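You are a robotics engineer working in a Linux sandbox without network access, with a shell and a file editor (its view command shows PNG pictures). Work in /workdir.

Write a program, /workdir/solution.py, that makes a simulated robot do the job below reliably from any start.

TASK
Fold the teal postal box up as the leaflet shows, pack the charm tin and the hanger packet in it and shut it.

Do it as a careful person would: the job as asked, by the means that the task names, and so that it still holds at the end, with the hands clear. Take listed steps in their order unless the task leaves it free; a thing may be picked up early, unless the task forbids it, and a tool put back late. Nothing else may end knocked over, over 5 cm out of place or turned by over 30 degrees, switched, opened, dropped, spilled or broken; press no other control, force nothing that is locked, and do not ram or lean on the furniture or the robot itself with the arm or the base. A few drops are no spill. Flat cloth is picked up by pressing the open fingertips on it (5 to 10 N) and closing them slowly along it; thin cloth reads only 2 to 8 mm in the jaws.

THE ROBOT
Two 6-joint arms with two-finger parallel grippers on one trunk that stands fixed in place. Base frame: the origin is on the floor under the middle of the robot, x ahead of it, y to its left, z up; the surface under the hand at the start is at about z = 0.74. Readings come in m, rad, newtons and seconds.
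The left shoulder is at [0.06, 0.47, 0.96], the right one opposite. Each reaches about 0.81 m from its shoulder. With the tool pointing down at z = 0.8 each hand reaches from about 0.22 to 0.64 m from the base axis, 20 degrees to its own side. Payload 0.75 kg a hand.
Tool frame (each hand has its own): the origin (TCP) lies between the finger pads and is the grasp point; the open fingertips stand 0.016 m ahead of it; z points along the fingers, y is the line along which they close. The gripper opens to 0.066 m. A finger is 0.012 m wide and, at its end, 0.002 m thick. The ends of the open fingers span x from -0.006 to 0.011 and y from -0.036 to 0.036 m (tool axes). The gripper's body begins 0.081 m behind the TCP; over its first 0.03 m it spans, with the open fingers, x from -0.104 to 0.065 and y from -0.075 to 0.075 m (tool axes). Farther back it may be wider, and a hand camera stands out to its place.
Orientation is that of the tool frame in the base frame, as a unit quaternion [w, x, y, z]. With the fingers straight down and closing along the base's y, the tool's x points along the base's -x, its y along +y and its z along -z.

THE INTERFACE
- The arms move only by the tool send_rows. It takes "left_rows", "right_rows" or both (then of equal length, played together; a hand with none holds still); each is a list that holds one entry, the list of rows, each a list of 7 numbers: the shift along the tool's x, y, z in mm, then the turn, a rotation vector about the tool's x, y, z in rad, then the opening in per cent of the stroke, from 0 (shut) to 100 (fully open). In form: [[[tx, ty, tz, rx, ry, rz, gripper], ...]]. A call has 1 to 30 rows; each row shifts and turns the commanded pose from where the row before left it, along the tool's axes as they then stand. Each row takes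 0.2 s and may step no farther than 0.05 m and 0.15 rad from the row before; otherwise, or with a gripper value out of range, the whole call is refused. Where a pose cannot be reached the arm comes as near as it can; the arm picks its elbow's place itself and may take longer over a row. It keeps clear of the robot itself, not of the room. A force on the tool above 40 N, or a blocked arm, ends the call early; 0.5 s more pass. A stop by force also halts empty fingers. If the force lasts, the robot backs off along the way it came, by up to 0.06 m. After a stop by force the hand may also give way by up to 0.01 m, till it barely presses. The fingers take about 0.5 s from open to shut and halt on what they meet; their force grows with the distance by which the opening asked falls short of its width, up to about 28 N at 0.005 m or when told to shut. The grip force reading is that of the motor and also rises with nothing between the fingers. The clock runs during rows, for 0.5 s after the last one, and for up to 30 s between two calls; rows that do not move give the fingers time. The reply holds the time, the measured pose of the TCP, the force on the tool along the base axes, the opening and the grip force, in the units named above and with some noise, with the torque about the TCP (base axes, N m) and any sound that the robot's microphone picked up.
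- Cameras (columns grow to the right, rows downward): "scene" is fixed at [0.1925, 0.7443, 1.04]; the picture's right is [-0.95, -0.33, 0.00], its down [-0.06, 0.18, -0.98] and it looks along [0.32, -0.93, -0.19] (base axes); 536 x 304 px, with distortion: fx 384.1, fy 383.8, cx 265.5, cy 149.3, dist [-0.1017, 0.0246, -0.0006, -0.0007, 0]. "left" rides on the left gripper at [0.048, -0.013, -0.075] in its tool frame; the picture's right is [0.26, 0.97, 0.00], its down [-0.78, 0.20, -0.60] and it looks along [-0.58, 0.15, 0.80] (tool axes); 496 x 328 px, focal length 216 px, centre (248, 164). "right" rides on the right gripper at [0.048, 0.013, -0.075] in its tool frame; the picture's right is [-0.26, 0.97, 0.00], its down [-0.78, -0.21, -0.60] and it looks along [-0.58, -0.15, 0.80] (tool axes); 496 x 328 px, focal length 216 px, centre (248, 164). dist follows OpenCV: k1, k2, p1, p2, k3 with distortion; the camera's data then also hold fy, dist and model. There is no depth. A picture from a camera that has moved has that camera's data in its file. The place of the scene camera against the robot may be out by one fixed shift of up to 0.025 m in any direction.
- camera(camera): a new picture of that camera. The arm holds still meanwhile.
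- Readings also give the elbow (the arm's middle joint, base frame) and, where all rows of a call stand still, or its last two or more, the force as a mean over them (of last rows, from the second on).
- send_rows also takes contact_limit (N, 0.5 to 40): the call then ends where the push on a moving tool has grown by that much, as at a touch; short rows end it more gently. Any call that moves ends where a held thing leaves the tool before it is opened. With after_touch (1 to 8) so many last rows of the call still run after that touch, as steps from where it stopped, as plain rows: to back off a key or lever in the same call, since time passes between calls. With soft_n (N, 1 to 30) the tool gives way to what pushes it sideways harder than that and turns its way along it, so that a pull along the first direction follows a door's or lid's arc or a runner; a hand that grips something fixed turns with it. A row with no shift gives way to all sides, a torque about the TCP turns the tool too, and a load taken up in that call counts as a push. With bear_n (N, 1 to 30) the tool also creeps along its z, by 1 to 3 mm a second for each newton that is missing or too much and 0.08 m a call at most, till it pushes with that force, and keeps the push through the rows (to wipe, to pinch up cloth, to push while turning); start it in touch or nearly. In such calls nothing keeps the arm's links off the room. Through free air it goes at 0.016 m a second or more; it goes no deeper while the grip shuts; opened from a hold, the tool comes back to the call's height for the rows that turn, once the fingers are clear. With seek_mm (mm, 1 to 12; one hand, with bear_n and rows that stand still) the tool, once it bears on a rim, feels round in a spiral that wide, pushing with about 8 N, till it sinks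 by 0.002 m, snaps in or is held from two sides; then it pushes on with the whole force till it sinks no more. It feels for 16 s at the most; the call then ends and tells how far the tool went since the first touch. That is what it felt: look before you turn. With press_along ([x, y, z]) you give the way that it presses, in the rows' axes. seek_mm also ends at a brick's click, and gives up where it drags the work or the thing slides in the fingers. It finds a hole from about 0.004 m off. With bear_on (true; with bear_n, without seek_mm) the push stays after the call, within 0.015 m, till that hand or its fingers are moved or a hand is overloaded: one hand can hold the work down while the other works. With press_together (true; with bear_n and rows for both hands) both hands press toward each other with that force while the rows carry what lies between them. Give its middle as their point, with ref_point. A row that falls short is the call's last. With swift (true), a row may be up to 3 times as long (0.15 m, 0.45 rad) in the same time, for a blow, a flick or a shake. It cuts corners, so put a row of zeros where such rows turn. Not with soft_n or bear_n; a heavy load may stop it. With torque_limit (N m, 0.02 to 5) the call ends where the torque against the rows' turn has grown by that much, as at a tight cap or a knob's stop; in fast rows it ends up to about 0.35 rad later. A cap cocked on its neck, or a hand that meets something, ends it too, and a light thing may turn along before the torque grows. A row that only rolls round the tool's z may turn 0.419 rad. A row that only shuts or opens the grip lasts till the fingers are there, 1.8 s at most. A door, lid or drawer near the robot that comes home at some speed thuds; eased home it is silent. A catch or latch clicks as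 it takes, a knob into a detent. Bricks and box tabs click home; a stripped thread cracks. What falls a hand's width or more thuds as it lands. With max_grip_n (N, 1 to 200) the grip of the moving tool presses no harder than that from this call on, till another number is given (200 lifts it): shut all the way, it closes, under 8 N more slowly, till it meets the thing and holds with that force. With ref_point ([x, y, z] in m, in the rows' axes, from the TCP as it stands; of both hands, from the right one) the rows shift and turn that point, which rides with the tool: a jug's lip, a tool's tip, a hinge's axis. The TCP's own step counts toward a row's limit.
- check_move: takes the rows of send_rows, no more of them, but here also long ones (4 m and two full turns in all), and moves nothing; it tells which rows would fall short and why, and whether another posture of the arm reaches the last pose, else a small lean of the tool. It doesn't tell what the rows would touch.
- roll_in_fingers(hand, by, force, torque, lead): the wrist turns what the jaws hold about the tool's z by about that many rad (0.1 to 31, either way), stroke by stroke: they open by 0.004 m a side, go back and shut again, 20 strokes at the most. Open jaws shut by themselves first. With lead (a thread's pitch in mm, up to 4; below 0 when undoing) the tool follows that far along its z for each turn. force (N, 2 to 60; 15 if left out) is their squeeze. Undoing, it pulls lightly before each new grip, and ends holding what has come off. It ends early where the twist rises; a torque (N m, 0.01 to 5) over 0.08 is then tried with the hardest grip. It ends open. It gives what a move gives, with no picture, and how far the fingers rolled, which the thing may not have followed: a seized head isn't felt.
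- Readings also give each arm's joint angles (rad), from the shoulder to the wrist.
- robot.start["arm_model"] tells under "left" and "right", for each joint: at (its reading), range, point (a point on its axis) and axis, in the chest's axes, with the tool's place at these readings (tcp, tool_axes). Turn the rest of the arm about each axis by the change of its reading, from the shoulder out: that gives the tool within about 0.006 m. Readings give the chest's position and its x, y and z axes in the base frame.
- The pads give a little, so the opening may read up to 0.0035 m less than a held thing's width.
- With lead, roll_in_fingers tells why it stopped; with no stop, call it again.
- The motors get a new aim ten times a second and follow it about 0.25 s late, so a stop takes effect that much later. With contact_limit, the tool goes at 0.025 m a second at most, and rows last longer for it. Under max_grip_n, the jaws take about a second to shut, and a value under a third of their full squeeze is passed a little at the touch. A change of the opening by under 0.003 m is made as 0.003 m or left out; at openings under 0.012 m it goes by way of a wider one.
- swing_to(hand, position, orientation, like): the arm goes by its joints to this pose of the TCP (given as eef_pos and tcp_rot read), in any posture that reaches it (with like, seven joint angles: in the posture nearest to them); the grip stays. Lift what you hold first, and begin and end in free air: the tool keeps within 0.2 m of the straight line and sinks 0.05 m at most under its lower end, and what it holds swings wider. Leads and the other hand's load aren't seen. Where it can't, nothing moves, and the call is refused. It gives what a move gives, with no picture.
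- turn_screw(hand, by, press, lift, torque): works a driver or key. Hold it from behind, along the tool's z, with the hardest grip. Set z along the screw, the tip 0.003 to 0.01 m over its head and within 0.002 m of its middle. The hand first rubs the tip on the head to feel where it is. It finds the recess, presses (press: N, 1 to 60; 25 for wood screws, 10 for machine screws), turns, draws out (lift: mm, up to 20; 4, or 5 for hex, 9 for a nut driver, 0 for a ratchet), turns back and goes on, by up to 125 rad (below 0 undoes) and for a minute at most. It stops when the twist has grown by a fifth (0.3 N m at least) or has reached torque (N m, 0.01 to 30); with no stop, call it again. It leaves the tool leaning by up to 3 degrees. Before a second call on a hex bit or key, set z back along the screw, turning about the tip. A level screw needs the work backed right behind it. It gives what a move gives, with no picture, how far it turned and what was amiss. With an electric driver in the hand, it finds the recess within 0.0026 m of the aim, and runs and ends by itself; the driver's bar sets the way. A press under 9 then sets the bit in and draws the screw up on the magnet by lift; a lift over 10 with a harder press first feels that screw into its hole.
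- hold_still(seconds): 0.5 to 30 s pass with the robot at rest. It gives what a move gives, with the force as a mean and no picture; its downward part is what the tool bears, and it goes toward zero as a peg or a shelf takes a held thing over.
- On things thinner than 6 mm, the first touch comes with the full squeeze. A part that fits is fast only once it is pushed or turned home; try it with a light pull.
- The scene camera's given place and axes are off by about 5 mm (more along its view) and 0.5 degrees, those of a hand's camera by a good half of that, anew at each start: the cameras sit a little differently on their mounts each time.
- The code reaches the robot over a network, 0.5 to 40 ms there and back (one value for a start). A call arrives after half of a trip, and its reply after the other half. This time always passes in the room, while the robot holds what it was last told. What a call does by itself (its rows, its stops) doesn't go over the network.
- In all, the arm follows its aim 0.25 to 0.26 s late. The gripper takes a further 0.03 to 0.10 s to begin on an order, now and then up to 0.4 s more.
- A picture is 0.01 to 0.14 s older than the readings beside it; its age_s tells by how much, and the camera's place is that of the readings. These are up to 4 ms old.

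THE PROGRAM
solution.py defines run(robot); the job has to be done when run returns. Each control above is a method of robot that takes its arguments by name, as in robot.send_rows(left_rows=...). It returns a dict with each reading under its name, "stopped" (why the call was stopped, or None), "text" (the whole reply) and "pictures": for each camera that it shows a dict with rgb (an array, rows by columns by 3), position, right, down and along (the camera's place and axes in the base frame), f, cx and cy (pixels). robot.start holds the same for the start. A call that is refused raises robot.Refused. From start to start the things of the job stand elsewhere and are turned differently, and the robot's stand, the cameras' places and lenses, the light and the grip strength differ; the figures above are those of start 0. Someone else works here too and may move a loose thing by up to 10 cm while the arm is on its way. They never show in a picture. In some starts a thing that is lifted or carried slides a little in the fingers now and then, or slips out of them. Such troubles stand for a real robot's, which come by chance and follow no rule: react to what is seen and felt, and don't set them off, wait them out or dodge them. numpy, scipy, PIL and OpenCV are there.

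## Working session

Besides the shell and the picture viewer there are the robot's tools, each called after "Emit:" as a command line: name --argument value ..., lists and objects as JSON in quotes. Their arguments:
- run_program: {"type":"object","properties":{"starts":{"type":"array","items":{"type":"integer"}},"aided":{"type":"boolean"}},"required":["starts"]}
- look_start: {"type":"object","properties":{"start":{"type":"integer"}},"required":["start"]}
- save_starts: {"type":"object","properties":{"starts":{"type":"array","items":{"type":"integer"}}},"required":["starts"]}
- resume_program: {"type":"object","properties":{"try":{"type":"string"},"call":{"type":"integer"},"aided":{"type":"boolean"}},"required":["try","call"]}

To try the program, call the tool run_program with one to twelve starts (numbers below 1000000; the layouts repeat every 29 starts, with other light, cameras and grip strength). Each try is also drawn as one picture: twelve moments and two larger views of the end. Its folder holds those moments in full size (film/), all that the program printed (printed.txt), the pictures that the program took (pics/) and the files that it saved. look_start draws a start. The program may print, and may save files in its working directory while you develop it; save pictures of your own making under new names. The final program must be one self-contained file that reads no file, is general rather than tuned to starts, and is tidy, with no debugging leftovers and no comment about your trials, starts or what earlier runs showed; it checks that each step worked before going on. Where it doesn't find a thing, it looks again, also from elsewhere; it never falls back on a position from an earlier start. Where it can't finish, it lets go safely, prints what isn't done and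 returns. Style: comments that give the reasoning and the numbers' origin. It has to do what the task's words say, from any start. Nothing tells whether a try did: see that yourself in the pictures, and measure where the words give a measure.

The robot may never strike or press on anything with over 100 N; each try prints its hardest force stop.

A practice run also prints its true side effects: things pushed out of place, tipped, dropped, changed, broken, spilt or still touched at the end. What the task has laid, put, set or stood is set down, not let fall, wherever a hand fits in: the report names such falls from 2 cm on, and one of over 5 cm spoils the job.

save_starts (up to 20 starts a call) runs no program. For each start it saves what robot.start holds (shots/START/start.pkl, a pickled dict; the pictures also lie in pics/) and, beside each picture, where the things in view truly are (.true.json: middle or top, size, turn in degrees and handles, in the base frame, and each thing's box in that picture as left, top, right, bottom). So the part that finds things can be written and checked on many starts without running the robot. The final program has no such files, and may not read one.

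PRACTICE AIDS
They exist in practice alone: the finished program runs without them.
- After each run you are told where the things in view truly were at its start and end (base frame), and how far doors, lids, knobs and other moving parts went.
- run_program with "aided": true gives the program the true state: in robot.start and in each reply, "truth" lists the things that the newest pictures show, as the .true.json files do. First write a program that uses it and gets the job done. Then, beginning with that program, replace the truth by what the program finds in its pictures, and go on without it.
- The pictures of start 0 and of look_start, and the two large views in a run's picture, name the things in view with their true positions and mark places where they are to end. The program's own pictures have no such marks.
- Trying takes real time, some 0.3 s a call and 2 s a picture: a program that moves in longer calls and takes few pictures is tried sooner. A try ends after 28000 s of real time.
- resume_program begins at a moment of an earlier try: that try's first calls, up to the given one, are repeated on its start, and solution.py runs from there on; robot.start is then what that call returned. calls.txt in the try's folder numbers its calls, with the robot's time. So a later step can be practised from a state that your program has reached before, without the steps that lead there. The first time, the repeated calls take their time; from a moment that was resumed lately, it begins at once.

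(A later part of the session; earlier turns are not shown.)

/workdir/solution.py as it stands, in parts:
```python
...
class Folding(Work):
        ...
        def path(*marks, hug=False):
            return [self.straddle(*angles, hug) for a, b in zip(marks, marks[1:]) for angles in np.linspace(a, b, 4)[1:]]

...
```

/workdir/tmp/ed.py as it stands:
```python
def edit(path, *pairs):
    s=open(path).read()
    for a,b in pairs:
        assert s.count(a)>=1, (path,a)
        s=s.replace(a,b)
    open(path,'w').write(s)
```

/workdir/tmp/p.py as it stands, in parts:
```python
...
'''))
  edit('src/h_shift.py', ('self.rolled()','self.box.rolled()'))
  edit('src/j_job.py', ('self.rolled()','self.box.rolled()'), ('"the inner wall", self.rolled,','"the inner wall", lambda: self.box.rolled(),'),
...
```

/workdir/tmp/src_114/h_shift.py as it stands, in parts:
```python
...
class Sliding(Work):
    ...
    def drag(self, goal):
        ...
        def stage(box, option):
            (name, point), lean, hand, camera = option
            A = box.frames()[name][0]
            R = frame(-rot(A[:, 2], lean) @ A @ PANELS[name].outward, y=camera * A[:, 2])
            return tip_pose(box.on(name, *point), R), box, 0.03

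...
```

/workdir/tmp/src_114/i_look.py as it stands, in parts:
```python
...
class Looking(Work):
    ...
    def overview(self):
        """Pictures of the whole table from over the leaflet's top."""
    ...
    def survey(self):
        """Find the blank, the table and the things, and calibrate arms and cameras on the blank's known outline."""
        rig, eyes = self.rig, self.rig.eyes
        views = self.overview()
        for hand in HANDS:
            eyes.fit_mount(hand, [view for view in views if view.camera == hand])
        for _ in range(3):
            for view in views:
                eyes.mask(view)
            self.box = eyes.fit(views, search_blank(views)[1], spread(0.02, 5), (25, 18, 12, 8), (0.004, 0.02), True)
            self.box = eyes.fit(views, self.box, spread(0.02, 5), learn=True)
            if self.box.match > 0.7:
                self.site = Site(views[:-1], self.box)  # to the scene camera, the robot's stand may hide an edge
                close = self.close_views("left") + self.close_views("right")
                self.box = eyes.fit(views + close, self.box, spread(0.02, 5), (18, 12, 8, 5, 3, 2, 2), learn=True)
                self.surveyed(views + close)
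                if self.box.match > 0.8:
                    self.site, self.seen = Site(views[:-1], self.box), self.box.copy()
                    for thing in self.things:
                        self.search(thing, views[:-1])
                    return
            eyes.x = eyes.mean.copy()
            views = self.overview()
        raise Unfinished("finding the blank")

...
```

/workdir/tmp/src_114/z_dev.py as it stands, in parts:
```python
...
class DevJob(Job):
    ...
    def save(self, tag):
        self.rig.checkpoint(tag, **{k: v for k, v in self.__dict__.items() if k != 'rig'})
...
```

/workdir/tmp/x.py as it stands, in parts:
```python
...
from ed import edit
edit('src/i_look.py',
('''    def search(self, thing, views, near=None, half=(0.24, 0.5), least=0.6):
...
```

```bash
cd /workdir && python3 - <<'E'
import sys; sys.path.insert(0,'tmp')
from ed import edit
edit('src/i_look.py',("rig, eyes = self.rig, self.rig.eyes\n        views = self.overview()","eyes = self.rig.eyes\n        views = self.overview()"))
edit('src/h_shift.py',("(name, point), lean, hand, camera = option","(name, point), lean, _, camera = option"))
E
grep -n "rig" src/i_look.py | sed -n 1,30p; sh fin.sh; grep -n "def survey" -A24 solution.py | grep -n "rig"; cp solution.py tmp/final_114.py; cp -r src/* tmp/src_114/
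```

```text
6:        views = [self.rig.look(camera) for camera in cameras]
8:            self.rig.eyes.mask(view)
16:            self.rig.travel(poses, dict.fromkeys(HANDS, width))
22:        t, axes = self.rig.eyes.mount(hand)
28:        rig, random, side, views = self.rig, np.random.default_rng(0), -SIGN[hand], []
29:        rig.travel({self.other(hand): (vec(0.28, -side * 0.3, 1.06), DOWN)})
35:                    self.room(hand, step, STROKE) > 0.012 and step[0][2] > TABLE + 0.075 for step in rig.route(hand, pose)[::-1]):
36:                rig.travel({hand: pose}, {hand: STROKE})
42:        eyes = self.rig.eyes
53:                close = self.close_views("left") + self.close_views("right")
109:        self.rig.travel(poses, dict.fromkeys(HANDS, STROKE))
114:        eyes, seen, expected = self.rig.eyes, self.seen, self.box
117:        # A right fit bears out three quarters of the edges or more. A poor fit or a surprise calls for more pictures.
3:2032-        eyes = self.rig.eyes
14:2043-                close = self.close_views("left") + self.close_views("right")
```

Emit:
run_program --starts '[100,101,102,103,104,105,106,107,108,109]'

```text
start 100: the program ran to its end; ended at 1253 s after 790 calls; force stops 0; side effects: none; picture: runs/114_start100/film.png
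truly, at the start (base frame, m): teal postal box middle [0.419, -0.019, 0.741], turned -156.0 degrees; charm tin middle [0.349, 0.17, 0.748], turned 139.0 degrees; teal postal box inside top [0.42, -0.02, 0.743], turned -156.0 degrees; hanger packet middle [0.322, -0.219, 0.748], turned 162.0 degrees; teal postal box right lid wing middle [0.399, -0.186, 0.741], turned to 0.0 degrees (shut 90.0, open 0.0); teal postal box right back ear middle [0.361, -0.124, 0.741], turned to 0.0 degrees (shut 90.0, open 0.0); teal postal box lid flap middle [0.503, -0.207, 0.741], turned to 0.0 degrees (shut 90.0, open 0.0); teal postal box lid middle [0.477, -0.149, 0.741], turned to -0.0 degrees (shut 90.0, open 0.0); teal postal box back wall middle [0.449, -0.086, 0.741], turned to -0.0 degrees (shut 90.0, open 0.0); teal postal box right side middle [0.331, -0.058, 0.741], turned to 0.0 degrees (shut 90.0, open 0.0); teal postal box left lid wing middle [0.556, -0.116, 0.741], turned to 0.0 degrees (shut 90.0, open 0.0); teal postal box left back ear middle [0.536, -0.047, 0.741], turned to 0.0 degrees (shut 90.0, open 0.0); teal postal box inner wall middle [0.371, 0.09, 0.741], turned to 0.0 degrees (shut 90.0, open 0.0); teal postal box right front ear middle [0.301, 0.011, 0.741], turned to -0.0 degrees (shut 90.0, open 0.0); teal postal box wall top middle [0.38, 0.07, 0.741], turned to -0.0 degrees (shut 90.0, open 0.0); teal postal box front wall middle [0.389, 0.049, 0.741], turned to -0.0 degrees (shut 90.0, open 0.0)
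truly, at the end (base frame, m): teal postal box inside top [0.402, 0.071, 0.743], turned 180.0 degrees; teal postal box wall top middle [0.402, 0.124, 0.781], turned to 81.6 degrees (shut 90.0, open 0.0); teal postal box front wall middle [0.402, 0.127, 0.761], turned to 89.3 degrees (shut 90.0, open 0.0); teal postal box back wall middle [0.402, 0.018, 0.761], turned to 86.9 degrees (shut 90.0, open 0.0); teal postal box inner wall middle [0.402, 0.12, 0.762], turned to 97.2 degrees (shut 90.0, open 0.0); teal postal box lid flap middle [0.402, 0.116, 0.763], turned to 85.0 degrees (shut 90.0, open 0.0); teal postal box lid middle [0.402, 0.066, 0.779], turned to 94.4 degrees (shut 90.0, open 0.0); teal postal box right side middle [0.326, 0.073, 0.761], turned to 90.8 degrees (shut 90.0, open 0.0); teal postal box left side middle [0.479, 0.072, 0.761], turned to 90.3 degrees (shut 90.0, open 0.0); box leaflet middle [0.748, -0.194, 0.873], turned -89.0 degrees
truly, parts that move: teal postal box right lid wing turns from 90 (shut) to 0 (open) degrees: 0 at the start, 0 to 170.7 on the way, 101.6 at the end; teal postal box right back ear turns from 90 (shut) to 0 (open) degrees: 0 at the start, -74.1 to 153.5 on the way, 89.3 at the end; teal postal box lid flap turns from 90 (shut) to 0 (open) degrees: 0 at the start, 0 to 118.2 on the way, 85 at the end; teal postal box lid turns from 90 (shut) to 0 (open) degrees: -0 at the start, -0 to 94.4 on the way, 94.4 at the end; teal postal box back wall turns from 90 (shut) to 0 (open) degrees: -0 at the start, -2.4 to 90.7 on the way, 86.9 at the end; teal postal box right side turns from 90 (shut) to 0 (open) degrees: 0 at the start, 0 to 159 on the way, 90.8 at the end; teal postal box left lid wing turns from 90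 (shut) to 0 (open) degrees: 0 at the start, 0 to 169.8 on the way, 100.7 at the end; teal postal box left back ear turns from 90 (shut) to 0 (open) degrees: 0 at the start, -71.7 to 149.6 on the way, 89.3 at the end
The box is folded, packed and shut.

start 101: the program ran to its end; ended at 1262 s after 823 calls; force stops 0; side effects: none; picture: runs/114_start101/film.png
truly, at the start (base frame, m): teal postal box middle [0.346, -0.14, 0.741], turned -107.0 degrees; charm tin middle [0.336, 0.101, 0.748], turned 58.0 degrees; teal postal box inside top [0.347, -0.14, 0.743], turned -107.0 degrees; hanger packet middle [0.321, -0.313, 0.748], turned 27.0 degrees; teal postal box left front ear middle [0.301, -0.027, 0.741], turned to -0.0 degrees (shut 90.0, open 0.0); teal postal box right lid wing middle [0.46, -0.264, 0.741], turned to 0.0 degrees (shut 90.0, open 0.0); teal postal box left side middle [0.373, -0.048, 0.741], turned to 0.0 degrees (shut 90.0, open 0.0); teal postal box right back ear middle [0.388, -0.253, 0.741], turned to 0.0 degrees (shut 90.0, open 0.0); teal postal box wall top middle [0.253, -0.112, 0.741], turned to -0.0 degrees (shut 90.0, open 0.0); teal postal box inner wall middle [0.231, -0.106, 0.741], turned to 0.0 degrees (shut 90.0, open 0.0); teal postal box front wall middle [0.275, -0.119, 0.741], turned to -0.0 degrees (shut 90.0, open 0.0); teal postal box right side middle [0.318, -0.232, 0.741], turned to 0.0 degrees (shut 90.0, open 0.0); teal postal box left back ear middle [0.443, -0.069, 0.741], turned to 0.0 degrees (shut 90.0, open 0.0); teal postal box lid middle [0.482, -0.181, 0.741], turned to -0.0 degrees (shut 90.0, open 0.0); teal postal box back wall middle [0.416, -0.161, 0.741], turned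 to -0.0 degrees (shut 90.0, open 0.0); teal postal box lid flap middle [0.543, -0.199, 0.741], turned to 0.0 degrees (shut 90.0, open 0.0)
truly, at the end (base frame, m): teal postal box inside top [0.39, 0.07, 0.743], turned 180.0 degrees; teal postal box wall top middle [0.39, 0.122, 0.781], turned to 83.8 degrees (shut 90.0, open 0.0); teal postal box front wall middle [0.39, 0.126, 0.761], turned to 89.2 degrees (shut 90.0, open 0.0); teal postal box inner wall middle [0.39, 0.119, 0.762], turned to 95.1 degrees (shut 90.0, open 0.0); teal postal box lid flap middle [0.39, 0.114, 0.763], turned to 85.1 degrees (shut 90.0, open 0.0); teal postal box back wall middle [0.39, 0.016, 0.761], turned to 86.9 degrees (shut 90.0, open 0.0); teal postal box lid middle [0.39, 0.064, 0.779], turned to 94.3 degrees (shut 90.0, open 0.0); teal postal box right side middle [0.314, 0.071, 0.761], turned to 90.1 degrees (shut 90.0, open 0.0); teal postal box left side middle [0.466, 0.071, 0.761], turned to 90.1 degrees (shut 90.0, open 0.0); box leaflet middle [0.676, -0.117, 0.873], turned -84.0 degrees
truly, parts that move: teal postal box left front ear turns from 90 (shut) to 0 (open) degrees: -0 at the start, -67.4 to 150.8 on the way, 89.5 at the end; teal postal box right lid wing turns from 90 (shut) to 0 (open) degrees: 0 at the start, 0 to 170.8 on the way, 101.2 at the end; teal postal box left side turns from 90 (shut) to 0 (open) degrees: 0 at the start, 0 to 158.3 on the way, 90.1 at the end; teal postal box right back ear turns from 90 (shut) to 0 (open) degrees: 0 at the start, -73.6 to 152.2 on the way, 89.3 at the end; teal postal box wall top turns from 90 (shut) to 0 (open) degrees: -0 at the start, -0 to 97.7 on the way, 83.8 at the end; teal postal box inner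 wall turns from 90 (shut) to 0 (open) degrees: 0 at the start, 0 to 109.8 on the way, 95.1 at the end; teal postal box front wall turns from 90 (shut) to 0 (open) degrees: -0 at the start, -0 to 90.9 on the way, 89.2 at the end; teal postal box right side turns from 90 (shut) to 0 (open) degrees: 0 at the start, 0 to 158.8 on the way, 90.1 at the end
The box is folded, packed and shut.

start 102: the program ran to its end; ended at 1327 s after 858 calls; force stops 1, the hardest at 40 N; side effects: none; picture: runs/114_start102/film.png
truly, at the start (base frame, m): teal postal box middle [0.308, -0.113, 0.741], turned -113.0 degrees; charm tin middle [0.33, 0.079, 0.748], turned 55.0 degrees; teal postal box inside top [0.31, -0.113, 0.743], turned -113.0 degrees; hanger packet middle [0.485, -0.359, 0.748], turned 139.0 degrees; teal postal box left front ear middle [0.276, 0.005, 0.741], turned to -0.0 degrees (shut 90.0, open 0.0); teal postal box left side middle [0.345, -0.024, 0.741], turned to 0.0 degrees (shut 90.0, open 0.0); teal postal box right lid wing middle [0.409, -0.248, 0.741], turned to 0.0 degrees (shut 90.0, open 0.0); teal postal box front wall middle [0.24, -0.084, 0.741], turned to -0.0 degrees (shut 90.0, open 0.0); teal postal box right back ear middle [0.339, -0.229, 0.741], turned to 0.0 degrees (shut 90.0, open 0.0); teal postal box wall top middle [0.219, -0.075, 0.741], turned to -0.0 degrees (shut 90.0, open 0.0); teal postal box inner wall middle [0.198, -0.067, 0.741], turned to 0.0 degrees (shut 90.0, open 0.0); teal postal box left back ear middle [0.413, -0.053, 0.741], turned to 0.0 degrees (shut 90.0, open 0.0); teal postal box right side middle [0.271, -0.201, 0.741], turned to 0.0 degrees (shut 90.0, open 0.0);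 teal postal box back wall middle [0.376, -0.141, 0.741], turned to -0.0 degrees (shut 90.0, open 0.0); teal postal box lid middle [0.44, -0.168, 0.741], turned to -0.0 degrees (shut 90.0, open 0.0); teal postal box lid flap middle [0.499, -0.192, 0.741], turned to 0.0 degrees (shut 90.0, open 0.0)
truly, at the end (base frame, m): teal postal box inside top [0.368, 0.075, 0.743], turned -176.0 degrees; teal postal box wall top middle [0.365, 0.127, 0.781], turned to 85.3 degrees (shut 90.0, open 0.0); teal postal box front wall middle [0.364, 0.13, 0.761], turned to 89.2 degrees (shut 90.0, open 0.0); teal postal box back wall middle [0.372, 0.021, 0.761], turned to 87.1 degrees (shut 90.0, open 0.0); teal postal box inner wall middle [0.365, 0.123, 0.762], turned to 93.7 degrees (shut 90.0, open 0.0); teal postal box lid middle [0.369, 0.069, 0.777], turned to 96.7 degrees (shut 90.0, open 0.0); teal postal box right side middle [0.292, 0.071, 0.761], turned to 90.9 degrees (shut 90.0, open 0.0); teal postal box left side middle [0.445, 0.082, 0.761], turned to 90.0 degrees (shut 90.0, open 0.0); box leaflet middle [0.677, -0.159, 0.873], turned -89.0 degrees
truly, parts that move: teal postal box left front ear turns from 90 (shut) to 0 (open) degrees: -0 at the start, -62.8 to 150.9 on the way, 89.5 at the end; teal postal box left side turns from 90 (shut) to 0 (open) degrees: 0 at the start, -0.1 to 157.3 on the way, 90 at the end; teal postal box right lid wing turns from 90 (shut) to 0 (open) degrees: 0 at the start, 0 to 168.4 on the way, 100 at the end; teal postal box front wall turns from 90 (shut) to 0 (open) degrees: -0 at the start, -0 to 90.8 on the way, 89.2 at the end; teal postal box right back ear turns from 90 (shut) to 0 (open) degrees: 0 at the start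, -76.3 to 152 on the way, 89.3 at the end; teal postal box wall top turns from 90 (shut) to 0 (open) degrees: -0 at the start, -0 to 95.2 on the way, 85.3 at the end; teal postal box inner wall turns from 90 (shut) to 0 (open) degrees: 0 at the start, 0 to 108.4 on the way, 93.7 at the end; teal postal box left back ear turns from 90 (shut) to 0 (open) degrees: 0 at the start, -68.6 to 151.8 on the way, 89.3 at the end
sliding the box into reach: stopped in row 5 (left hand): the force on the tool passed its limit at 40 N (the readings are from after the stop); the commanded pose is now the measured one
moving the charm tin aside: the charm tin isn't where it was
The box is folded, packed and shut.

start 103: the program ran to its end; ended at 1139 s after 734 calls; force stops 0; side effects: none; picture: runs/114_start103/film.png
truly, at the start (base frame, m): teal postal box middle [0.429, -0.033, 0.741], turned -19.0 degrees; charm tin middle [0.423, 0.239, 0.748], turned 85.0 degrees; teal postal box inside top [0.429, -0.032, 0.743], turned -19.0 degrees; hanger packet middle [0.356, -0.368, 0.748], turned 169.0 degrees; teal postal box left back ear middle [0.362, 0.067, 0.741], turned to 0.0 degrees (shut 90.0, open 0.0); teal postal box left side middle [0.338, -0.002, 0.741], turned to 0.0 degrees (shut 90.0, open 0.0); teal postal box left lid wing middle [0.395, 0.131, 0.741], turned to 0.0 degrees (shut 90.0, open 0.0); teal postal box back wall middle [0.453, 0.037, 0.741], turned to -0.0 degrees (shut 90.0, open 0.0); teal postal box lid middle [0.475, 0.101, 0.741], turned to -0.0 degrees (shut 90.0, open 0.0); teal postal box left front ear middle [0.314, -0.073, 0.741], turned to -0.0 degrees (shut 90.0, open 0.0); teal postal box lid flap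 middle [0.496, 0.162, 0.741], turned to 0.0 degrees (shut 90.0, open 0.0); teal postal box front wall middle [0.405, -0.103, 0.741], turned to -0.0 degrees (shut 90.0, open 0.0); teal postal box wall top middle [0.397, -0.125, 0.741], turned to -0.0 degrees (shut 90.0, open 0.0); teal postal box right back ear middle [0.543, 0.005, 0.741], turned to 0.0 degrees (shut 90.0, open 0.0); teal postal box right lid wing middle [0.557, 0.076, 0.741], turned to 0.0 degrees (shut 90.0, open 0.0); teal postal box inner wall middle [0.39, -0.146, 0.741], turned to 0.0 degrees (shut 90.0, open 0.0)
truly, at the end (base frame, m): teal postal box inside top [0.392, -0.074, 0.743], turned 1.0 degrees; teal postal box wall top middle [0.393, -0.127, 0.781], turned to 82.2 degrees (shut 90.0, open 0.0); teal postal box front wall middle [0.393, -0.13, 0.761], turned to 89.3 degrees (shut 90.0, open 0.0); teal postal box back wall middle [0.391, -0.021, 0.761], turned to 87.0 degrees (shut 90.0, open 0.0); teal postal box inner wall middle [0.392, -0.123, 0.762], turned to 96.7 degrees (shut 90.0, open 0.0); teal postal box lid flap middle [0.392, -0.119, 0.762], turned to 84.6 degrees (shut 90.0, open 0.0); teal postal box lid middle [0.392, -0.069, 0.779], turned to 94.8 degrees (shut 90.0, open 0.0); teal postal box left side middle [0.315, -0.077, 0.761], turned to 91.0 degrees (shut 90.0, open 0.0); teal postal box right side middle [0.468, -0.075, 0.761], turned to 90.9 degrees (shut 90.0, open 0.0); box leaflet middle [0.758, -0.089, 0.873], turned -101.0 degrees; glass cabochon middle [0.45, -0.6, 0.758], turned -90.0 degrees; inked core middle [0.53, -0.6, 0.76], turned -90.0 degrees
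truly, parts that move: teal postal box left back ear turns from 90 (shut) to 0 (open) degrees: 0 at the start, -74.9 to 153.4 on the way, 89.3 at the end; teal postal box left side turns from 90 (shut) to 0 (open) degrees: 0 at the start, 0 to 159.3 on the way, 91 at the end; teal postal box left lid wing turns from 90 (shut) to 0 (open) degrees: 0 at the start, 0 to 170.2 on the way, 100.6 at the end; teal postal box back wall turns from 90 (shut) to 0 (open) degrees: -0 at the start, -2.6 to 90.7 on the way, 87 at the end; teal postal box lid turns from 90 (shut) to 0 (open) degrees: -0 at the start, -0 to 94.8 on the way, 94.8 at the end; teal postal box left front ear turns from 90 (shut) to 0 (open) degrees: -0 at the start, -74.9 to 152.9 on the way, 89.5 at the end; teal postal box lid flap turns from 90 (shut) to 0 (open) degrees: 0 at the start, 0 to 115.6 on the way, 84.6 at the end; teal postal box front wall turns from 90 (shut) to 0 (open) degrees: -0 at the start, -0 to 91 on the way, 89.3 at the end
The box is folded, packed and shut.

start 104: the program ran to its end; ended at 1213 s after 800 calls; force stops 0; side effects: none; picture: runs/114_start104/film.png
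truly, at the start (base frame, m): teal postal box middle [0.396, 0.042, 0.741], turned -56.0 degrees; charm tin middle [0.362, 0.281, 0.748], turned 11.0 degrees; teal postal box inside top [0.397, 0.043, 0.743], turned -56.0 degrees; hanger packet middle [0.551, -0.26, 0.748], turned -166.0 degrees; teal postal box right front ear middle [0.387, -0.079, 0.741], turned to -0.0 degrees (shut 90.0, open 0.0); teal postal box left side middle [0.343, 0.122, 0.741], turned to 0.0 degrees (shut 90.0, open 0.0); teal postal box left front ear middle [0.281, 0.08, 0.741], turned to -0.0 degrees (shut 90.0, open 0.0); teal postal box inner wall middle [0.297, -0.024, 0.741], turned to 0.0 degrees (shut 90.0, open 0.0); teal postal box left back ear middle [0.404, 0.162, 0.741], turned to 0.0 degrees (shut 90.0, open 0.0); teal postal box wall top middle [0.315, -0.012, 0.741], turned to -0.0 degrees (shut 90.0, open 0.0); teal postal box front wall middle [0.334, 0.001, 0.741], turned to -0.0 degrees (shut 90.0, open 0.0); teal postal box right side middle [0.449, -0.038, 0.741], turned to 0.0 degrees (shut 90.0, open 0.0); teal postal box back wall middle [0.457, 0.083, 0.741], turned to -0.0 degrees (shut 90.0, open 0.0); teal postal box left lid wing middle [0.469, 0.193, 0.741], turned to 0.0 degrees (shut 90.0, open 0.0); teal postal box lid middle [0.515, 0.121, 0.741], turned to -0.0 degrees (shut 90.0, open 0.0); teal postal box right back ear middle [0.51, 0.002, 0.741], turned to 0.0 degrees (shut 90.0, open 0.0)
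truly, at the end (base frame, m): teal postal box inside top [0.382, -0.067, 0.743], turned -2.0 degrees; teal postal box wall top middle [0.38, -0.12, 0.781], turned to 86.3 degrees (shut 90.0, open 0.0); teal postal box front wall middle [0.38, -0.123, 0.761], turned to 89.2 degrees (shut 90.0, open 0.0); teal postal box inner wall middle [0.38, -0.116, 0.762], turned to 92.6 degrees (shut 90.0, open 0.0); teal postal box lid flap middle [0.38, -0.112, 0.763], turned to 84.8 degrees (shut 90.0, open 0.0); teal postal box back wall middle [0.383, -0.014, 0.761], turned to 86.9 degrees (shut 90.0, open 0.0); teal postal box lid middle [0.382, -0.062, 0.779], turned to 94.6 degrees (shut 90.0, open 0.0); teal postal box right side middle [0.458, -0.071, 0.761], turned to 90.7 degrees (shut 90.0, open 0.0); teal postal box left side middle [0.305, -0.067, 0.761], turned to 90.2 degrees (shut 90.0, open 0.0); glass cabochon middle [0.45, -0.5, 0.758], turned -90.0 degrees; inked core middle [0.53, -0.5, 0.76], turned -90.0 degrees; sample charm middle [0.604, -0.5, 0.754], turned -90.0 degrees; left layer board middle [0.525, -0.535, 0.749], turned -90.0 degrees; brass bezel middle [0.46, -0.57, 0.752], turned -90.0 degrees; picture disc middle [0.53, -0.57, 0.758], turned -90.0 degrees; navy card back middle [0.602, -0.57, 0.758], turned -90.0 degrees
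truly, parts that move: teal postal box right front ear turns from 90 (shut) to 0 (open) degrees: -0 at the start, -66.5 to 151.4 on the way, 89.5 at the end; teal postal box left side turns from 90 (shut) to 0 (open) degrees: 0 at the start, 0 to 160 on the way, 90.2 at the end; teal postal box left front ear turns from 90 (shut) to 0 (open) degrees: -0 at the start, -77 to 152.9 on the way, 89.5 at the end; teal postal box inner wall turns from 90 (shut) to 0 (open) degrees: 0 at the start, 0 to 108.7 on the way, 92.6 at the end; teal postal box left back ear turns from 90 (shut) to 0 (open) degrees: 0 at the start, -76.9 to 153.5 on the way, 89.3 at the end; teal postal box wall top turns from 90 (shut) to 0 (open) degrees: -0 at the start, -0.1 to 97.4 on the way, 86.3 at the end; teal postal box front wall turns from 90 (shut) to 0 (open) degrees: -0 at the start, -0 to 90.8 on the way, 89.2 at the end; teal postal box right side turns from 90 (shut) to 0 (open) degrees: 0 at the start, 0 to 158.3 on the way, 90.7 at the end
The box is folded, packed and shut.

start 105: the program ran to its end; ended at 1298 s after 823 calls; force stops 0; side effects: none; picture: runs/114_start105/film.png
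truly, at the start (base frame, m): teal postal box middle [0.359, 0.068, 0.741], turned -54.0 degrees; charm tin middle [0.305, 0.297, 0.748], turned -112.0 degrees; teal postal box inside top [0.36, 0.069, 0.743], turned -54.0 degrees; hanger packet middle [0.318, -0.131, 0.748], turned 83.0 degrees; teal postal box inner wall middle [0.263, -0.003, 0.741], turned to 0.0 degrees (shut 90.0, open 0.0); teal postal box wall top middle [0.281, 0.011, 0.741], turned to -0.0 degrees (shut 90.0, open 0.0); teal postal box front wall middle [0.299, 0.024, 0.741], turned to -0.0 degrees (shut 90.0, open 0.0); teal postal box right front ear middle [0.355, -0.054, 0.741], turned to -0.0 degrees (shut 90.0, open 0.0); teal postal box left back ear middle [0.361, 0.188, 0.741], turned to 0.0 degrees (shut 90.0, open 0.0); teal postal box right side middle [0.416, -0.01, 0.741], turned to 0.0 degrees (shut 90.0, open 0.0); teal postal box left lid wing middle [0.424, 0.223, 0.741], turned to 0.0 degrees (shut 90.0, open 0.0); teal postal box left front ear middle [0.242, 0.101, 0.741], turned to -0.0 degrees (shut 90.0, open 0.0); teal postal box left side middle [0.302, 0.145, 0.741], turned to 0.0 degrees (shut 90.0, open 0.0); teal postal box back wall middle [0.418, 0.112, 0.741], turned to -0.0 degrees (shut 90.0, open 0.0); teal postal box lid middle [0.474, 0.152, 0.741], turned to -0.0 degrees (shut 90.0, open 0.0); teal postal box right back ear middle [0.474, 0.034, 0.741], turned to 0.0 degrees (shut 90.0, open 0.0)
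truly, at the end (base frame, m): teal postal box middle [0.383, -0.073, 0.741], turned -3.0 degrees; teal postal box inside top [0.383, -0.071, 0.743], turned -3.0 degrees; teal postal box wall top middle [0.38, -0.124, 0.781], turned to 82.1 degrees (shut 90.0, open 0.0); teal postal box front wall middle [0.38, -0.127, 0.761], turned to 89.3 degrees (shut 90.0, open 0.0); teal postal box inner wall middle [0.38, -0.12, 0.762], turned to 96.7 degrees (shut 90.0, open 0.0); teal postal box back wall middle [0.386, -0.018, 0.761], turned to 87.0 degrees (shut 90.0, open 0.0); teal postal box lid flap middle [0.381, -0.116, 0.761], turned to 83.7 degrees (shut 90.0, open 0.0); teal postal box lid middle [0.383, -0.066, 0.778], turned to 95.7 degrees (shut 90.0, open 0.0); teal postal box left side middle [0.307, -0.069, 0.761], turned to 90.8 degrees (shut 90.0, open 0.0); teal postal box right side middle [0.459, -0.077, 0.761], turned to 90.5 degrees (shut 90.0, open 0.0); inked core middle [0.43, -0.45, 0.76], turned -90.0 degrees; glass cabochon middle [0.35, -0.45, 0.758], turned -90.0 degrees; sample charm middle [0.504, -0.45, 0.754], turned -90.0 degrees; left layer board middle [0.425, -0.485, 0.749], turned -90.0 degrees; picture disc middle [0.43, -0.52, 0.758], turned -90.0 degrees; box leaflet middle [0.695, -0.015, 0.873], turned -88.0 degrees
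truly, parts that move: teal postal box inner wall turns from 90 (shut) to 0 (open) degrees: 0 at the start, 0 to 109.1 on the way, 96.7 at the end; teal postal box wall top turns from 90 (shut) to 0 (open) degrees: -0 at the start, -0.1 to 95.2 on the way, 82.1 at the end; teal postal box front wall turns from 90 (shut) to 0 (open) degrees: -0 at the start, -0 to 90.8 on the way, 89.3 at the end; teal postal box right front ear turns from 90 (shut) to 0 (open) degrees: -0 at the start, -65.8 to 150.9 on the way, 89.5 at the end; teal postal box left back ear turns from 90 (shut) to 0 (open) degrees: 0 at the start, -76 to 152.3 on the way, 89.3 at the end; teal postal box right side turns from 90 (shut) to 0 (open) degrees: 0 at the start, 0 to 158.1 on the way, 90.5 at the end; teal postal box left lid wing turns from 90 (shut) to 0 (open) degrees: 0 at the start, 0 to 167.1 on the way, 98.9 at the end; teal postal box left front ear turns from 90 (shut) to 0 (open) degrees: -0 at the start, -76 to 153.1 on the way, 89.5 at the end
folding a wing: a panel doesn't give way
The box is folded, packed and shut.

start 106: the program ran to its end; ended at 1301 s after 826 calls; force stops 0; side effects: none; picture: runs/114_start106/film.png
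truly, at the start (base frame, m): teal postal box middle [0.475, -0.049, 0.741], turned -149.0 degrees; charm tin middle [0.46, 0.183, 0.748], turned 173.0 degrees; teal postal box inside top [0.476, -0.05, 0.743], turned -149.0 degrees; hanger packet middle [0.294, -0.115, 0.748], turned 92.0 degrees; teal postal box right back ear middle [0.43, -0.16, 0.741], turned to 0.0 degrees (shut 90.0, open 0.0); teal postal box right lid wing middle [0.475, -0.217, 0.741], turned to 0.0 degrees (shut 90.0, open 0.0); teal postal box right side middle [0.393, -0.098, 0.741], turned to 0.0 degrees (shut 90.0, open 0.0); teal postal box back wall middle [0.513, -0.112, 0.741], turned to -0.0 degrees (shut 90.0, open 0.0); teal postal box right front ear middle [0.355, -0.033, 0.741], turned to -0.0 degrees (shut 90.0, open 0.0); teal postal box lid middle [0.548, -0.171, 0.741], turned to -0.0 degrees (shut 90.0, open 0.0); teal postal box lid flap middle [0.58, -0.227, 0.741], turned to 0.0 degrees (shut 90.0, open 0.0); teal postal box inner wall middle [0.415, 0.054, 0.741], turned to 0.0 degrees (shut 90.0, open 0.0); glass cabochon middle [0.4, -0.45, 0.758], turned -90.0 degrees; teal postal box front wall middle [0.438, 0.015, 0.741], turned to -0.0 degrees (shut 90.0, open 0.0); teal postal box wall top middle [0.426, 0.034, 0.741], turned to -0.0 degrees (shut 90.0, open 0.0); inked core middle [0.48, -0.45, 0.76], turned -90.0 degrees
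truly, at the end (base frame, m): teal postal box middle [0.393, 0.078, 0.741], turned 178.0 degrees; teal postal box inside top [0.393, 0.076, 0.743], turned 178.0 degrees; teal postal box wall top middle [0.395, 0.129, 0.78], turned to 91.4 degrees (shut 90.0, open 0.0); teal postal box back wall middle [0.39, 0.023, 0.761], turned to 86.9 degrees (shut 90.0, open 0.0); teal postal box front wall middle [0.395, 0.132, 0.761], turned to 89.2 degrees (shut 90.0, open 0.0); teal postal box inner wall middle [0.395, 0.125, 0.761], turned to 87.6 degrees (shut 90.0, open 0.0); teal postal box lid flap middle [0.394, 0.121, 0.763], turned to 84.9 degrees (shut 90.0, open 0.0); teal postal box lid middle [0.392, 0.071, 0.779], turned to 94.4 degrees (shut 90.0, open 0.0); teal postal box right side middle [0.316, 0.081, 0.761], turned to 90.0 degrees (shut 90.0, open 0.0); teal postal box left side middle [0.469, 0.075, 0.761], turned to 90.0 degrees (shut 90.0, open 0.0); box leaflet middle [0.741, 0.077, 0.873], turned -89.0 degrees; glass cabochon middle [0.4, -0.45, 0.758], turned -90.0 degrees; inked core middle [0.48, -0.45, 0.76], turned -90.0 degrees; sample charm middle [0.554, -0.45, 0.754], turned -90.0 degrees
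truly, parts that move: teal postal box right back ear turns from 90 (shut) to 0 (open) degrees: 0 at the start, -75.9 to 153.8 on the way, 89.3 at the end; teal postal box right lid wing turns from 90 (shut) to 0 (open) degrees: 0 at the start, 0 to 169.5 on the way, 100.7 at the end; teal postal box right side turns from 90 (shut) to 0 (open) degrees: 0 at the start, 0 to 159.6 on the way, 90 at the end; teal postal box back wall turns from 90 (shut) to 0 (open) degrees: -0 at the start, -2 to 90.6 on the way, 86.9 at the end; teal postal box right front ear turns from 90 (shut) to 0 (open) degrees: -0 at the start, -75.9 to 152.8 on the way, 89.5 at the end; teal postal box lid turns from 90 (shut) to 0 (open) degrees: -0 at the start, -0 to 94.5 on the way, 94.4 at the end; teal postal box lid flap turns from 90 (shut) to 0 (open) degrees: 0 at the start, 0 to 120.8 on the way, 84.9 at the end; teal postal box inner wall turns from 90 (shut) to 0 (open) degrees: 0 at the start, 0 to 108.3 on the way, 87.6 at the end
packing: the charm tin isn't in the fingers
The box is folded, packed and shut.

start 107: the program ran to its end; ended at 1297 s after 803 calls; force stops 0; side effects: none; picture: runs/114_start107/film.png
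truly, at the start (base frame, m): teal postal box middle [0.331, 0.121, 0.741], turned 99.0 degrees; charm tin middle [0.298, 0.304, 0.748], turned 103.0 degrees; teal postal box inside top [0.329, 0.121, 0.743], turned 99.0 degrees; hanger packet middle [0.379, -0.128, 0.748], turned 114.0 degrees; teal postal box left back ear middle [0.273, 0.015, 0.741], turned to 0.0 degrees (shut 90.0, open 0.0); teal postal box left side middle [0.345, 0.026, 0.741], turned to 0.0 degrees (shut 90.0, open 0.0); teal postal box left lid wing middle [0.201, 0.014, 0.741], turned to 0.0 degrees (shut 90.0, open 0.0); teal postal box back wall middle [0.258, 0.11, 0.741], turned to -0.0 degrees (shut 90.0, open 0.0); teal postal box left front ear middle [0.419, 0.037, 0.741], turned to -0.0 degrees (shut 90.0, open 0.0); teal postal box lid middle [0.19, 0.1, 0.741], turned to -0.0 degrees (shut 90.0, open 0.0); teal postal box front wall middle [0.404, 0.132, 0.741], turned to -0.0 degrees (shut 90.0, open 0.0); teal postal box wall top middle [0.427, 0.135, 0.741], turned to -0.0 degrees (shut 90.0, open 0.0); teal postal box inner wall middle [0.449, 0.139, 0.741], turned to 0.0 degrees (shut 90.0, open 0.0); teal postal box right back ear middle [0.244, 0.205, 0.741], turned to 0.0 degrees (shut 90.0, open 0.0); teal postal box right lid wing middle [0.175, 0.184, 0.741], turned to 0.0 degrees (shut 90.0, open 0.0); teal postal box right side middle [0.317, 0.216, 0.741], turned to 0.0 degrees (shut 90.0, open 0.0)
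truly, at the end (base frame, m): teal postal box middle [0.391, 0.077, 0.741], turned 180.0 degrees; teal postal box inside top [0.391, 0.075, 0.743], turned 180.0 degrees; teal postal box wall top middle [0.391, 0.128, 0.781], turned to 85.8 degrees (shut 90.0, open 0.0); teal postal box front wall middle [0.391, 0.131, 0.761], turned to 89.2 degrees (shut 90.0, open 0.0); teal postal box back wall middle [0.39, 0.022, 0.761], turned to 87.0 degrees (shut 90.0, open 0.0); teal postal box inner wall middle [0.391, 0.124, 0.762], turned to 93.1 degrees (shut 90.0, open 0.0); teal postal box lid flap middle [0.391, 0.119, 0.762], turned to 84.3 degrees (shut 90.0, open 0.0); teal postal box lid middle [0.391, 0.07, 0.779], turned to 95.1 degrees (shut 90.0, open 0.0); teal postal box right lid wing middle [0.321, 0.072, 0.765], turned to 100.4 degrees (shut 90.0, open 0.0); teal postal box right side middle [0.314, 0.077, 0.761], turned to 90.5 degrees (shut 90.0, open 0.0); teal postal box left side middle [0.467, 0.077, 0.761], turned to 90.5 degrees (shut 90.0, open 0.0); box leaflet middle [0.668, -0.057, 0.873], turned -99.0 degrees
truly, parts that move: teal postal box left back ear turns from 90 (shut) to 0 (open) degrees: 0 at the start, -72.1 to 150.6 on the way, 89.3 at the end; teal postal box left side turns from 90 (shut) to 0 (open) degrees: 0 at the start, 0 to 158.4 on the way, 90.5 at the end; teal postal box left lid wing turns from 90 (shut) to 0 (open) degrees: 0 at the start, 0 to 171.3 on the way, 101.4 at the end; teal postal box back wall turns from 90 (shut) to 0 (open) degrees: -0 at the start, -2.5 to 90.7 on the way, 87 at the end; teal postal box left front ear turns from 90 (shut) to 0 (open) degrees: -0 at the start, -68.1 to 151.1 on the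 way, 89.5 at the end; teal postal box lid turns from 90 (shut) to 0 (open) degrees: -0 at the start, -0 to 95.1 on the way, 95.1 at the end; teal postal box front wall turns from 90 (shut) to 0 (open) degrees: -0 at the start, -0 to 90.9 on the way, 89.2 at the end; teal postal box wall top turns from 90 (shut) to 0 (open) degrees: -0 at the start, -0.1 to 98.8 on the way, 85.8 at the end
The box is folded, packed and shut.

start 108: the program ran to its end; ended at 1207 s after 769 calls; force stops 0; side effects: none; picture: runs/114_start108/film.png
truly, at the start (base frame, m): teal postal box middle [0.377, 0.138, 0.741], turned -59.0 degrees; charm tin middle [0.294, 0.396, 0.748], turned -177.0 degrees; teal postal box inside top [0.379, 0.139, 0.743], turned -59.0 degrees; hanger packet middle [0.394, -0.08, 0.748], turned 69.0 degrees; teal postal box inner wall middle [0.275, 0.077, 0.741], turned to 0.0 degrees (shut 90.0, open 0.0); teal postal box right front ear middle [0.362, 0.018, 0.741], turned to -0.0 degrees (shut 90.0, open 0.0); teal postal box wall top middle [0.294, 0.089, 0.741], turned to -0.0 degrees (shut 90.0, open 0.0); teal postal box front wall middle [0.314, 0.101, 0.741], turned to -0.0 degrees (shut 90.0, open 0.0); teal postal box right side middle [0.427, 0.056, 0.741], turned to 0.0 degrees (shut 90.0, open 0.0); teal postal box left front ear middle [0.264, 0.182, 0.741], turned to -0.0 degrees (shut 90.0, open 0.0); teal postal box left back ear middle [0.391, 0.258, 0.741], turned to 0.0 degrees (shut 90.0, open 0.0); teal postal box left lid wing middle [0.457, 0.286, 0.741], turned to 0.0 degrees (shut 90.0, open 0.0); teal postal box left side middle [0.328, 0.221, 0.741], turned to 0.0 degrees (shut 90.0,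 open 0.0); teal postal box right back ear middle [0.489, 0.094, 0.741], turned to 0.0 degrees (shut 90.0, open 0.0); teal postal box back wall middle [0.441, 0.176, 0.741], turned to -0.0 degrees (shut 90.0, open 0.0); teal postal box lid middle [0.499, 0.212, 0.741], turned to -0.0 degrees (shut 90.0, open 0.0)
truly, at the end (base frame, m): teal postal box inside top [0.392, -0.072, 0.743], turned 2.0 degrees; teal postal box wall top middle [0.394, -0.124, 0.781], turned to 83.8 degrees (shut 90.0, open 0.0); teal postal box front wall middle [0.394, -0.128, 0.761], turned to 89.2 degrees (shut 90.0, open 0.0); teal postal box inner wall middle [0.394, -0.121, 0.762], turned to 95.1 degrees (shut 90.0, open 0.0); teal postal box lid flap middle [0.394, -0.116, 0.764], turned to 85.2 degrees (shut 90.0, open 0.0); teal postal box back wall middle [0.39, -0.018, 0.761], turned to 86.9 degrees (shut 90.0, open 0.0); teal postal box lid middle [0.392, -0.066, 0.78], turned to 94.1 degrees (shut 90.0, open 0.0); teal postal box right side middle [0.468, -0.07, 0.761], turned to 90.7 degrees (shut 90.0, open 0.0); teal postal box left side middle [0.316, -0.077, 0.761], turned to 91.1 degrees (shut 90.0, open 0.0); glass cabochon middle [0.4, -0.45, 0.758], turned -90.0 degrees; inked core middle [0.48, -0.45, 0.76], turned -90.0 degrees; sample charm middle [0.554, -0.45, 0.754], turned -90.0 degrees; left layer board middle [0.475, -0.485, 0.749], turned -90.0 degrees; brass bezel middle [0.41, -0.52, 0.752], turned -90.0 degrees; picture disc middle [0.48, -0.52, 0.758], turned -90.0 degrees; navy card back middle [0.552, -0.52, 0.758], turned -90.0 degrees
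truly, parts that move: teal postal box inner wall turns from 90 (shut) to 0 (open) degrees: 0 at the start, 0 to 109.4 on the way, 95.1 at the end; teal postal box right front ear turns from 90 (shut) to 0 (open) degrees: -0 at the start, -66.5 to 151 on the way, 89.5 at the end; teal postal box wall top turns from 90 (shut) to 0 (open) degrees: -0 at the start, -0.1 to 95 on the way, 83.8 at the end; teal postal box front wall turns from 90 (shut) to 0 (open) degrees: -0 at the start, -0 to 90.8 on the way, 89.2 at the end; teal postal box right side turns from 90 (shut) to 0 (open) degrees: 0 at the start, 0 to 158.4 on the way, 90.7 at the end; teal postal box left front ear turns from 90 (shut) to 0 (open) degrees: -0 at the start, -77 to 153.1 on the way, 89.5 at the end; teal postal box left back ear turns from 90 (shut) to 0 (open) degrees: 0 at the start, -77 to 155.3 on the way, 89.3 at the end; teal postal box left lid wing turns from 90 (shut) to 0 (open) degrees: 0 at the start, 0 to 167 on the way, 99.1 at the end
The box is folded, packed and shut.

start 109: the program ran to its end; ended at 1265 s after 791 calls; force stops 0; side effects: none; picture: runs/114_start109/film.png
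truly, at the start (base frame, m): teal postal box middle [0.414, -0.064, 0.741], turned -114.0 degrees; charm tin middle [0.417, 0.157, 0.748], turned 85.0 degrees; teal postal box inside top [0.415, -0.065, 0.743], turned -114.0 degrees; hanger packet middle [0.432, -0.276, 0.748], turned 74.0 degrees; teal postal box right back ear middle [0.441, -0.181, 0.741], turned to 0.0 degrees (shut 90.0, open 0.0); teal postal box right lid wing middle [0.51, -0.202, 0.741], turned to 0.0 degrees (shut 90.0, open 0.0); teal postal box right side middle [0.374, -0.152, 0.741], turned to 0.0 degrees (shut 90.0, open 0.0); teal postal box back wall middle [0.481, -0.094, 0.741], turned to -0.0 degrees (shut 90.0, open 0.0); teal postal box lid middle [0.543, -0.123, 0.741], turned to -0.0 degrees (shut 90.0, open 0.0); teal postal box right front ear middle [0.306, -0.12, 0.741], turned to -0.0 degrees (shut 90.0, open 0.0); teal postal box left front ear middle [0.385, 0.054, 0.741], turned to -0.0 degrees (shut 90.0, open 0.0); teal postal box lid flap middle [0.602, -0.149, 0.741], turned to 0.0 degrees (shut 90.0, open 0.0); teal postal box inner wall middle [0.305, -0.015, 0.741], turned to 0.0 degrees (shut 90.0, open 0.0); teal postal box wall top middle [0.326, -0.024, 0.741], turned to -0.0 degrees (shut 90.0, open 0.0); teal postal box front wall middle [0.347, -0.033, 0.741], turned to -0.0 degrees (shut 90.0, open 0.0); teal postal box left side middle [0.454, 0.024, 0.741], turned to 0.0 degrees (shut 90.0, open 0.0)
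truly, at the end (base frame, m): teal postal box inside top [0.377, 0.07, 0.743], turned -177.0 degrees; teal postal box wall top middle [0.374, 0.122, 0.781], turned to 82.5 degrees (shut 90.0, open 0.0); teal postal box back wall middle [0.38, 0.016, 0.761], turned to 87.0 degrees (shut 90.0, open 0.0); teal postal box front wall middle [0.374, 0.126, 0.761], turned to 89.3 degrees (shut 90.0, open 0.0); teal postal box inner wall middle [0.374, 0.119, 0.762], turned to 96.4 degrees (shut 90.0, open 0.0); teal postal box lid flap middle [0.375, 0.114, 0.762], turned to 84.2 degrees (shut 90.0, open 0.0); teal postal box lid middle [0.378, 0.064, 0.779], turned to 95.2 degrees (shut 90.0, open 0.0); teal postal box right side middle [0.301, 0.067, 0.761], turned to 90.6 degrees (shut 90.0, open 0.0); teal postal box left side middle [0.454, 0.076, 0.761], turned to 90.2 degrees (shut 90.0, open 0.0); box leaflet middle [0.789, -0.03, 0.873], turned -89.0 degrees
truly, parts that move: teal postal box right back ear turns from 90 (shut) to 0 (open) degrees: 0 at the start, -73.5 to 153 on the way, 89.3 at the end; teal postal box right lid wing turns from 90 (shut) to 0 (open) degrees: 0 at the start, 0 to 165.7 on the way, 98.7 at the end; teal postal box right side turns from 90 (shut) to 0 (open) degrees: 0 at the start, 0 to 158.9 on the way, 90.6 at the end; teal postal box back wall turns from 90 (shut) to 0 (open) degrees: -0 at the start, -2.4 to 90.7 on the way, 87 at the end; teal postal box lid turns from 90 (shut) to 0 (open) degrees: -0 at the start, -0 to 95.2 on the way, 95.2 at the end; teal postal box right front ear turns from 90 (shut) to 0 (open) degrees: -0 at the start, -73.6 to 153 on the way, 89.5 at the end; teal postal box left front ear turns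 from 90 (shut) to 0 (open) degrees: -0 at the start, -68.9 to 151.6 on the way, 89.5 at the end; teal postal box lid flap turns from 90 (shut) to 0 (open) degrees: 0 at the start, 0 to 114.3 on the way, 84.2 at the end
The box is folded, packed and shut.
```

View /workdir/runs/114_start106/film.png

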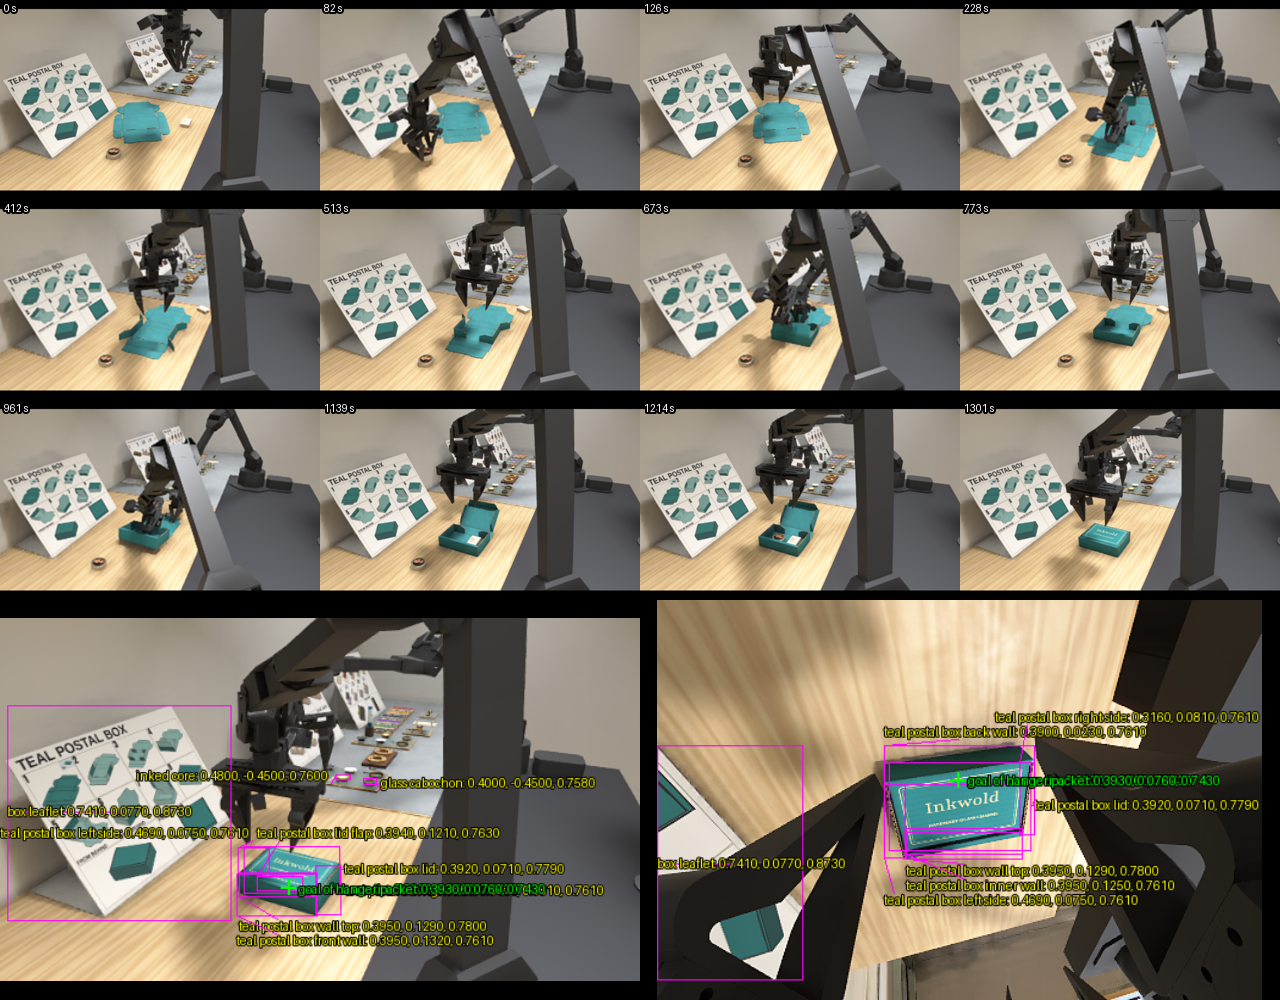

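```bash
cd /workdir; ls runs/114_start106 runs/114_start106/film; ls runs/114_start106/pics | tail -30
```

```text
runs/114_start106:
calls.txt
film
film.png
pics
printed.txt
solution.py

runs/114_start106/film:
00_0s.png
01_82s.png
02_126s.png
03_228s.png
04_412s.png
05_513s.png
06_673s.png
07_773s.png
08_961s.png
09_1139s.png
10_1214s.png
11_1301s.png
761_right.json
761_right.png
762_scene.json
762_scene.png
765_left.json
765_left.png
775_left.json
775_left.png
776_right.json
776_right.png
777_scene.json
777_scene.png
780_left.json
780_left.png
796_left.json
796_left.png
799_left.json
799_left.png
800_right.json
800_right.png
801_scene.json
801_scene.png
804_right.json
804_right.png
872_left.json
872_left.png
873_right.json
873_right.png
874_scene.json
874_scene.png
```

```bash
cd /workdir && cat > tmp/ends.py <<'E'
import sys,glob,os,re
from PIL import Image, ImageDraw
run=sys.argv[1]
dirs=sorted(glob.glob('runs/%s_start*'%run))
W,H=330,218
cols=4
im=Image.new('RGB',(W*cols,H*((len(dirs)+1)//2)))
for i,d in enumerate(dirs):
    sc=sorted(glob.glob(d+'/pics/*_scene.png'),key=lambda p:int(os.path.basename(p).split('_')[0]))
    for k,s in enumerate(sc[-2:]):
        n=int(os.path.basename(s).split('_')[0])
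        p=[q for q in (d+'/pics/%03d_left.png'%(n-2),) if os.path.exists(q)] or [s]
        a=Image.open(p[0]).convert('RGB'); w,h=a.size
        a=a.crop((w*.17,h*.08,w*.83,h*.74)).resize((W,H))
        ImageDraw.Draw(a).text((3,3),d.split('start')[1]+' '+os.path.basename(p[0]),fill='yellow')
        im.paste(a,((i%2*2+k)*W,i//2*H))
im.save('tmp/m.png')
E
python3 tmp/ends.py 114; ls tmp | grep -i leaf
```

```text
(no output)
```

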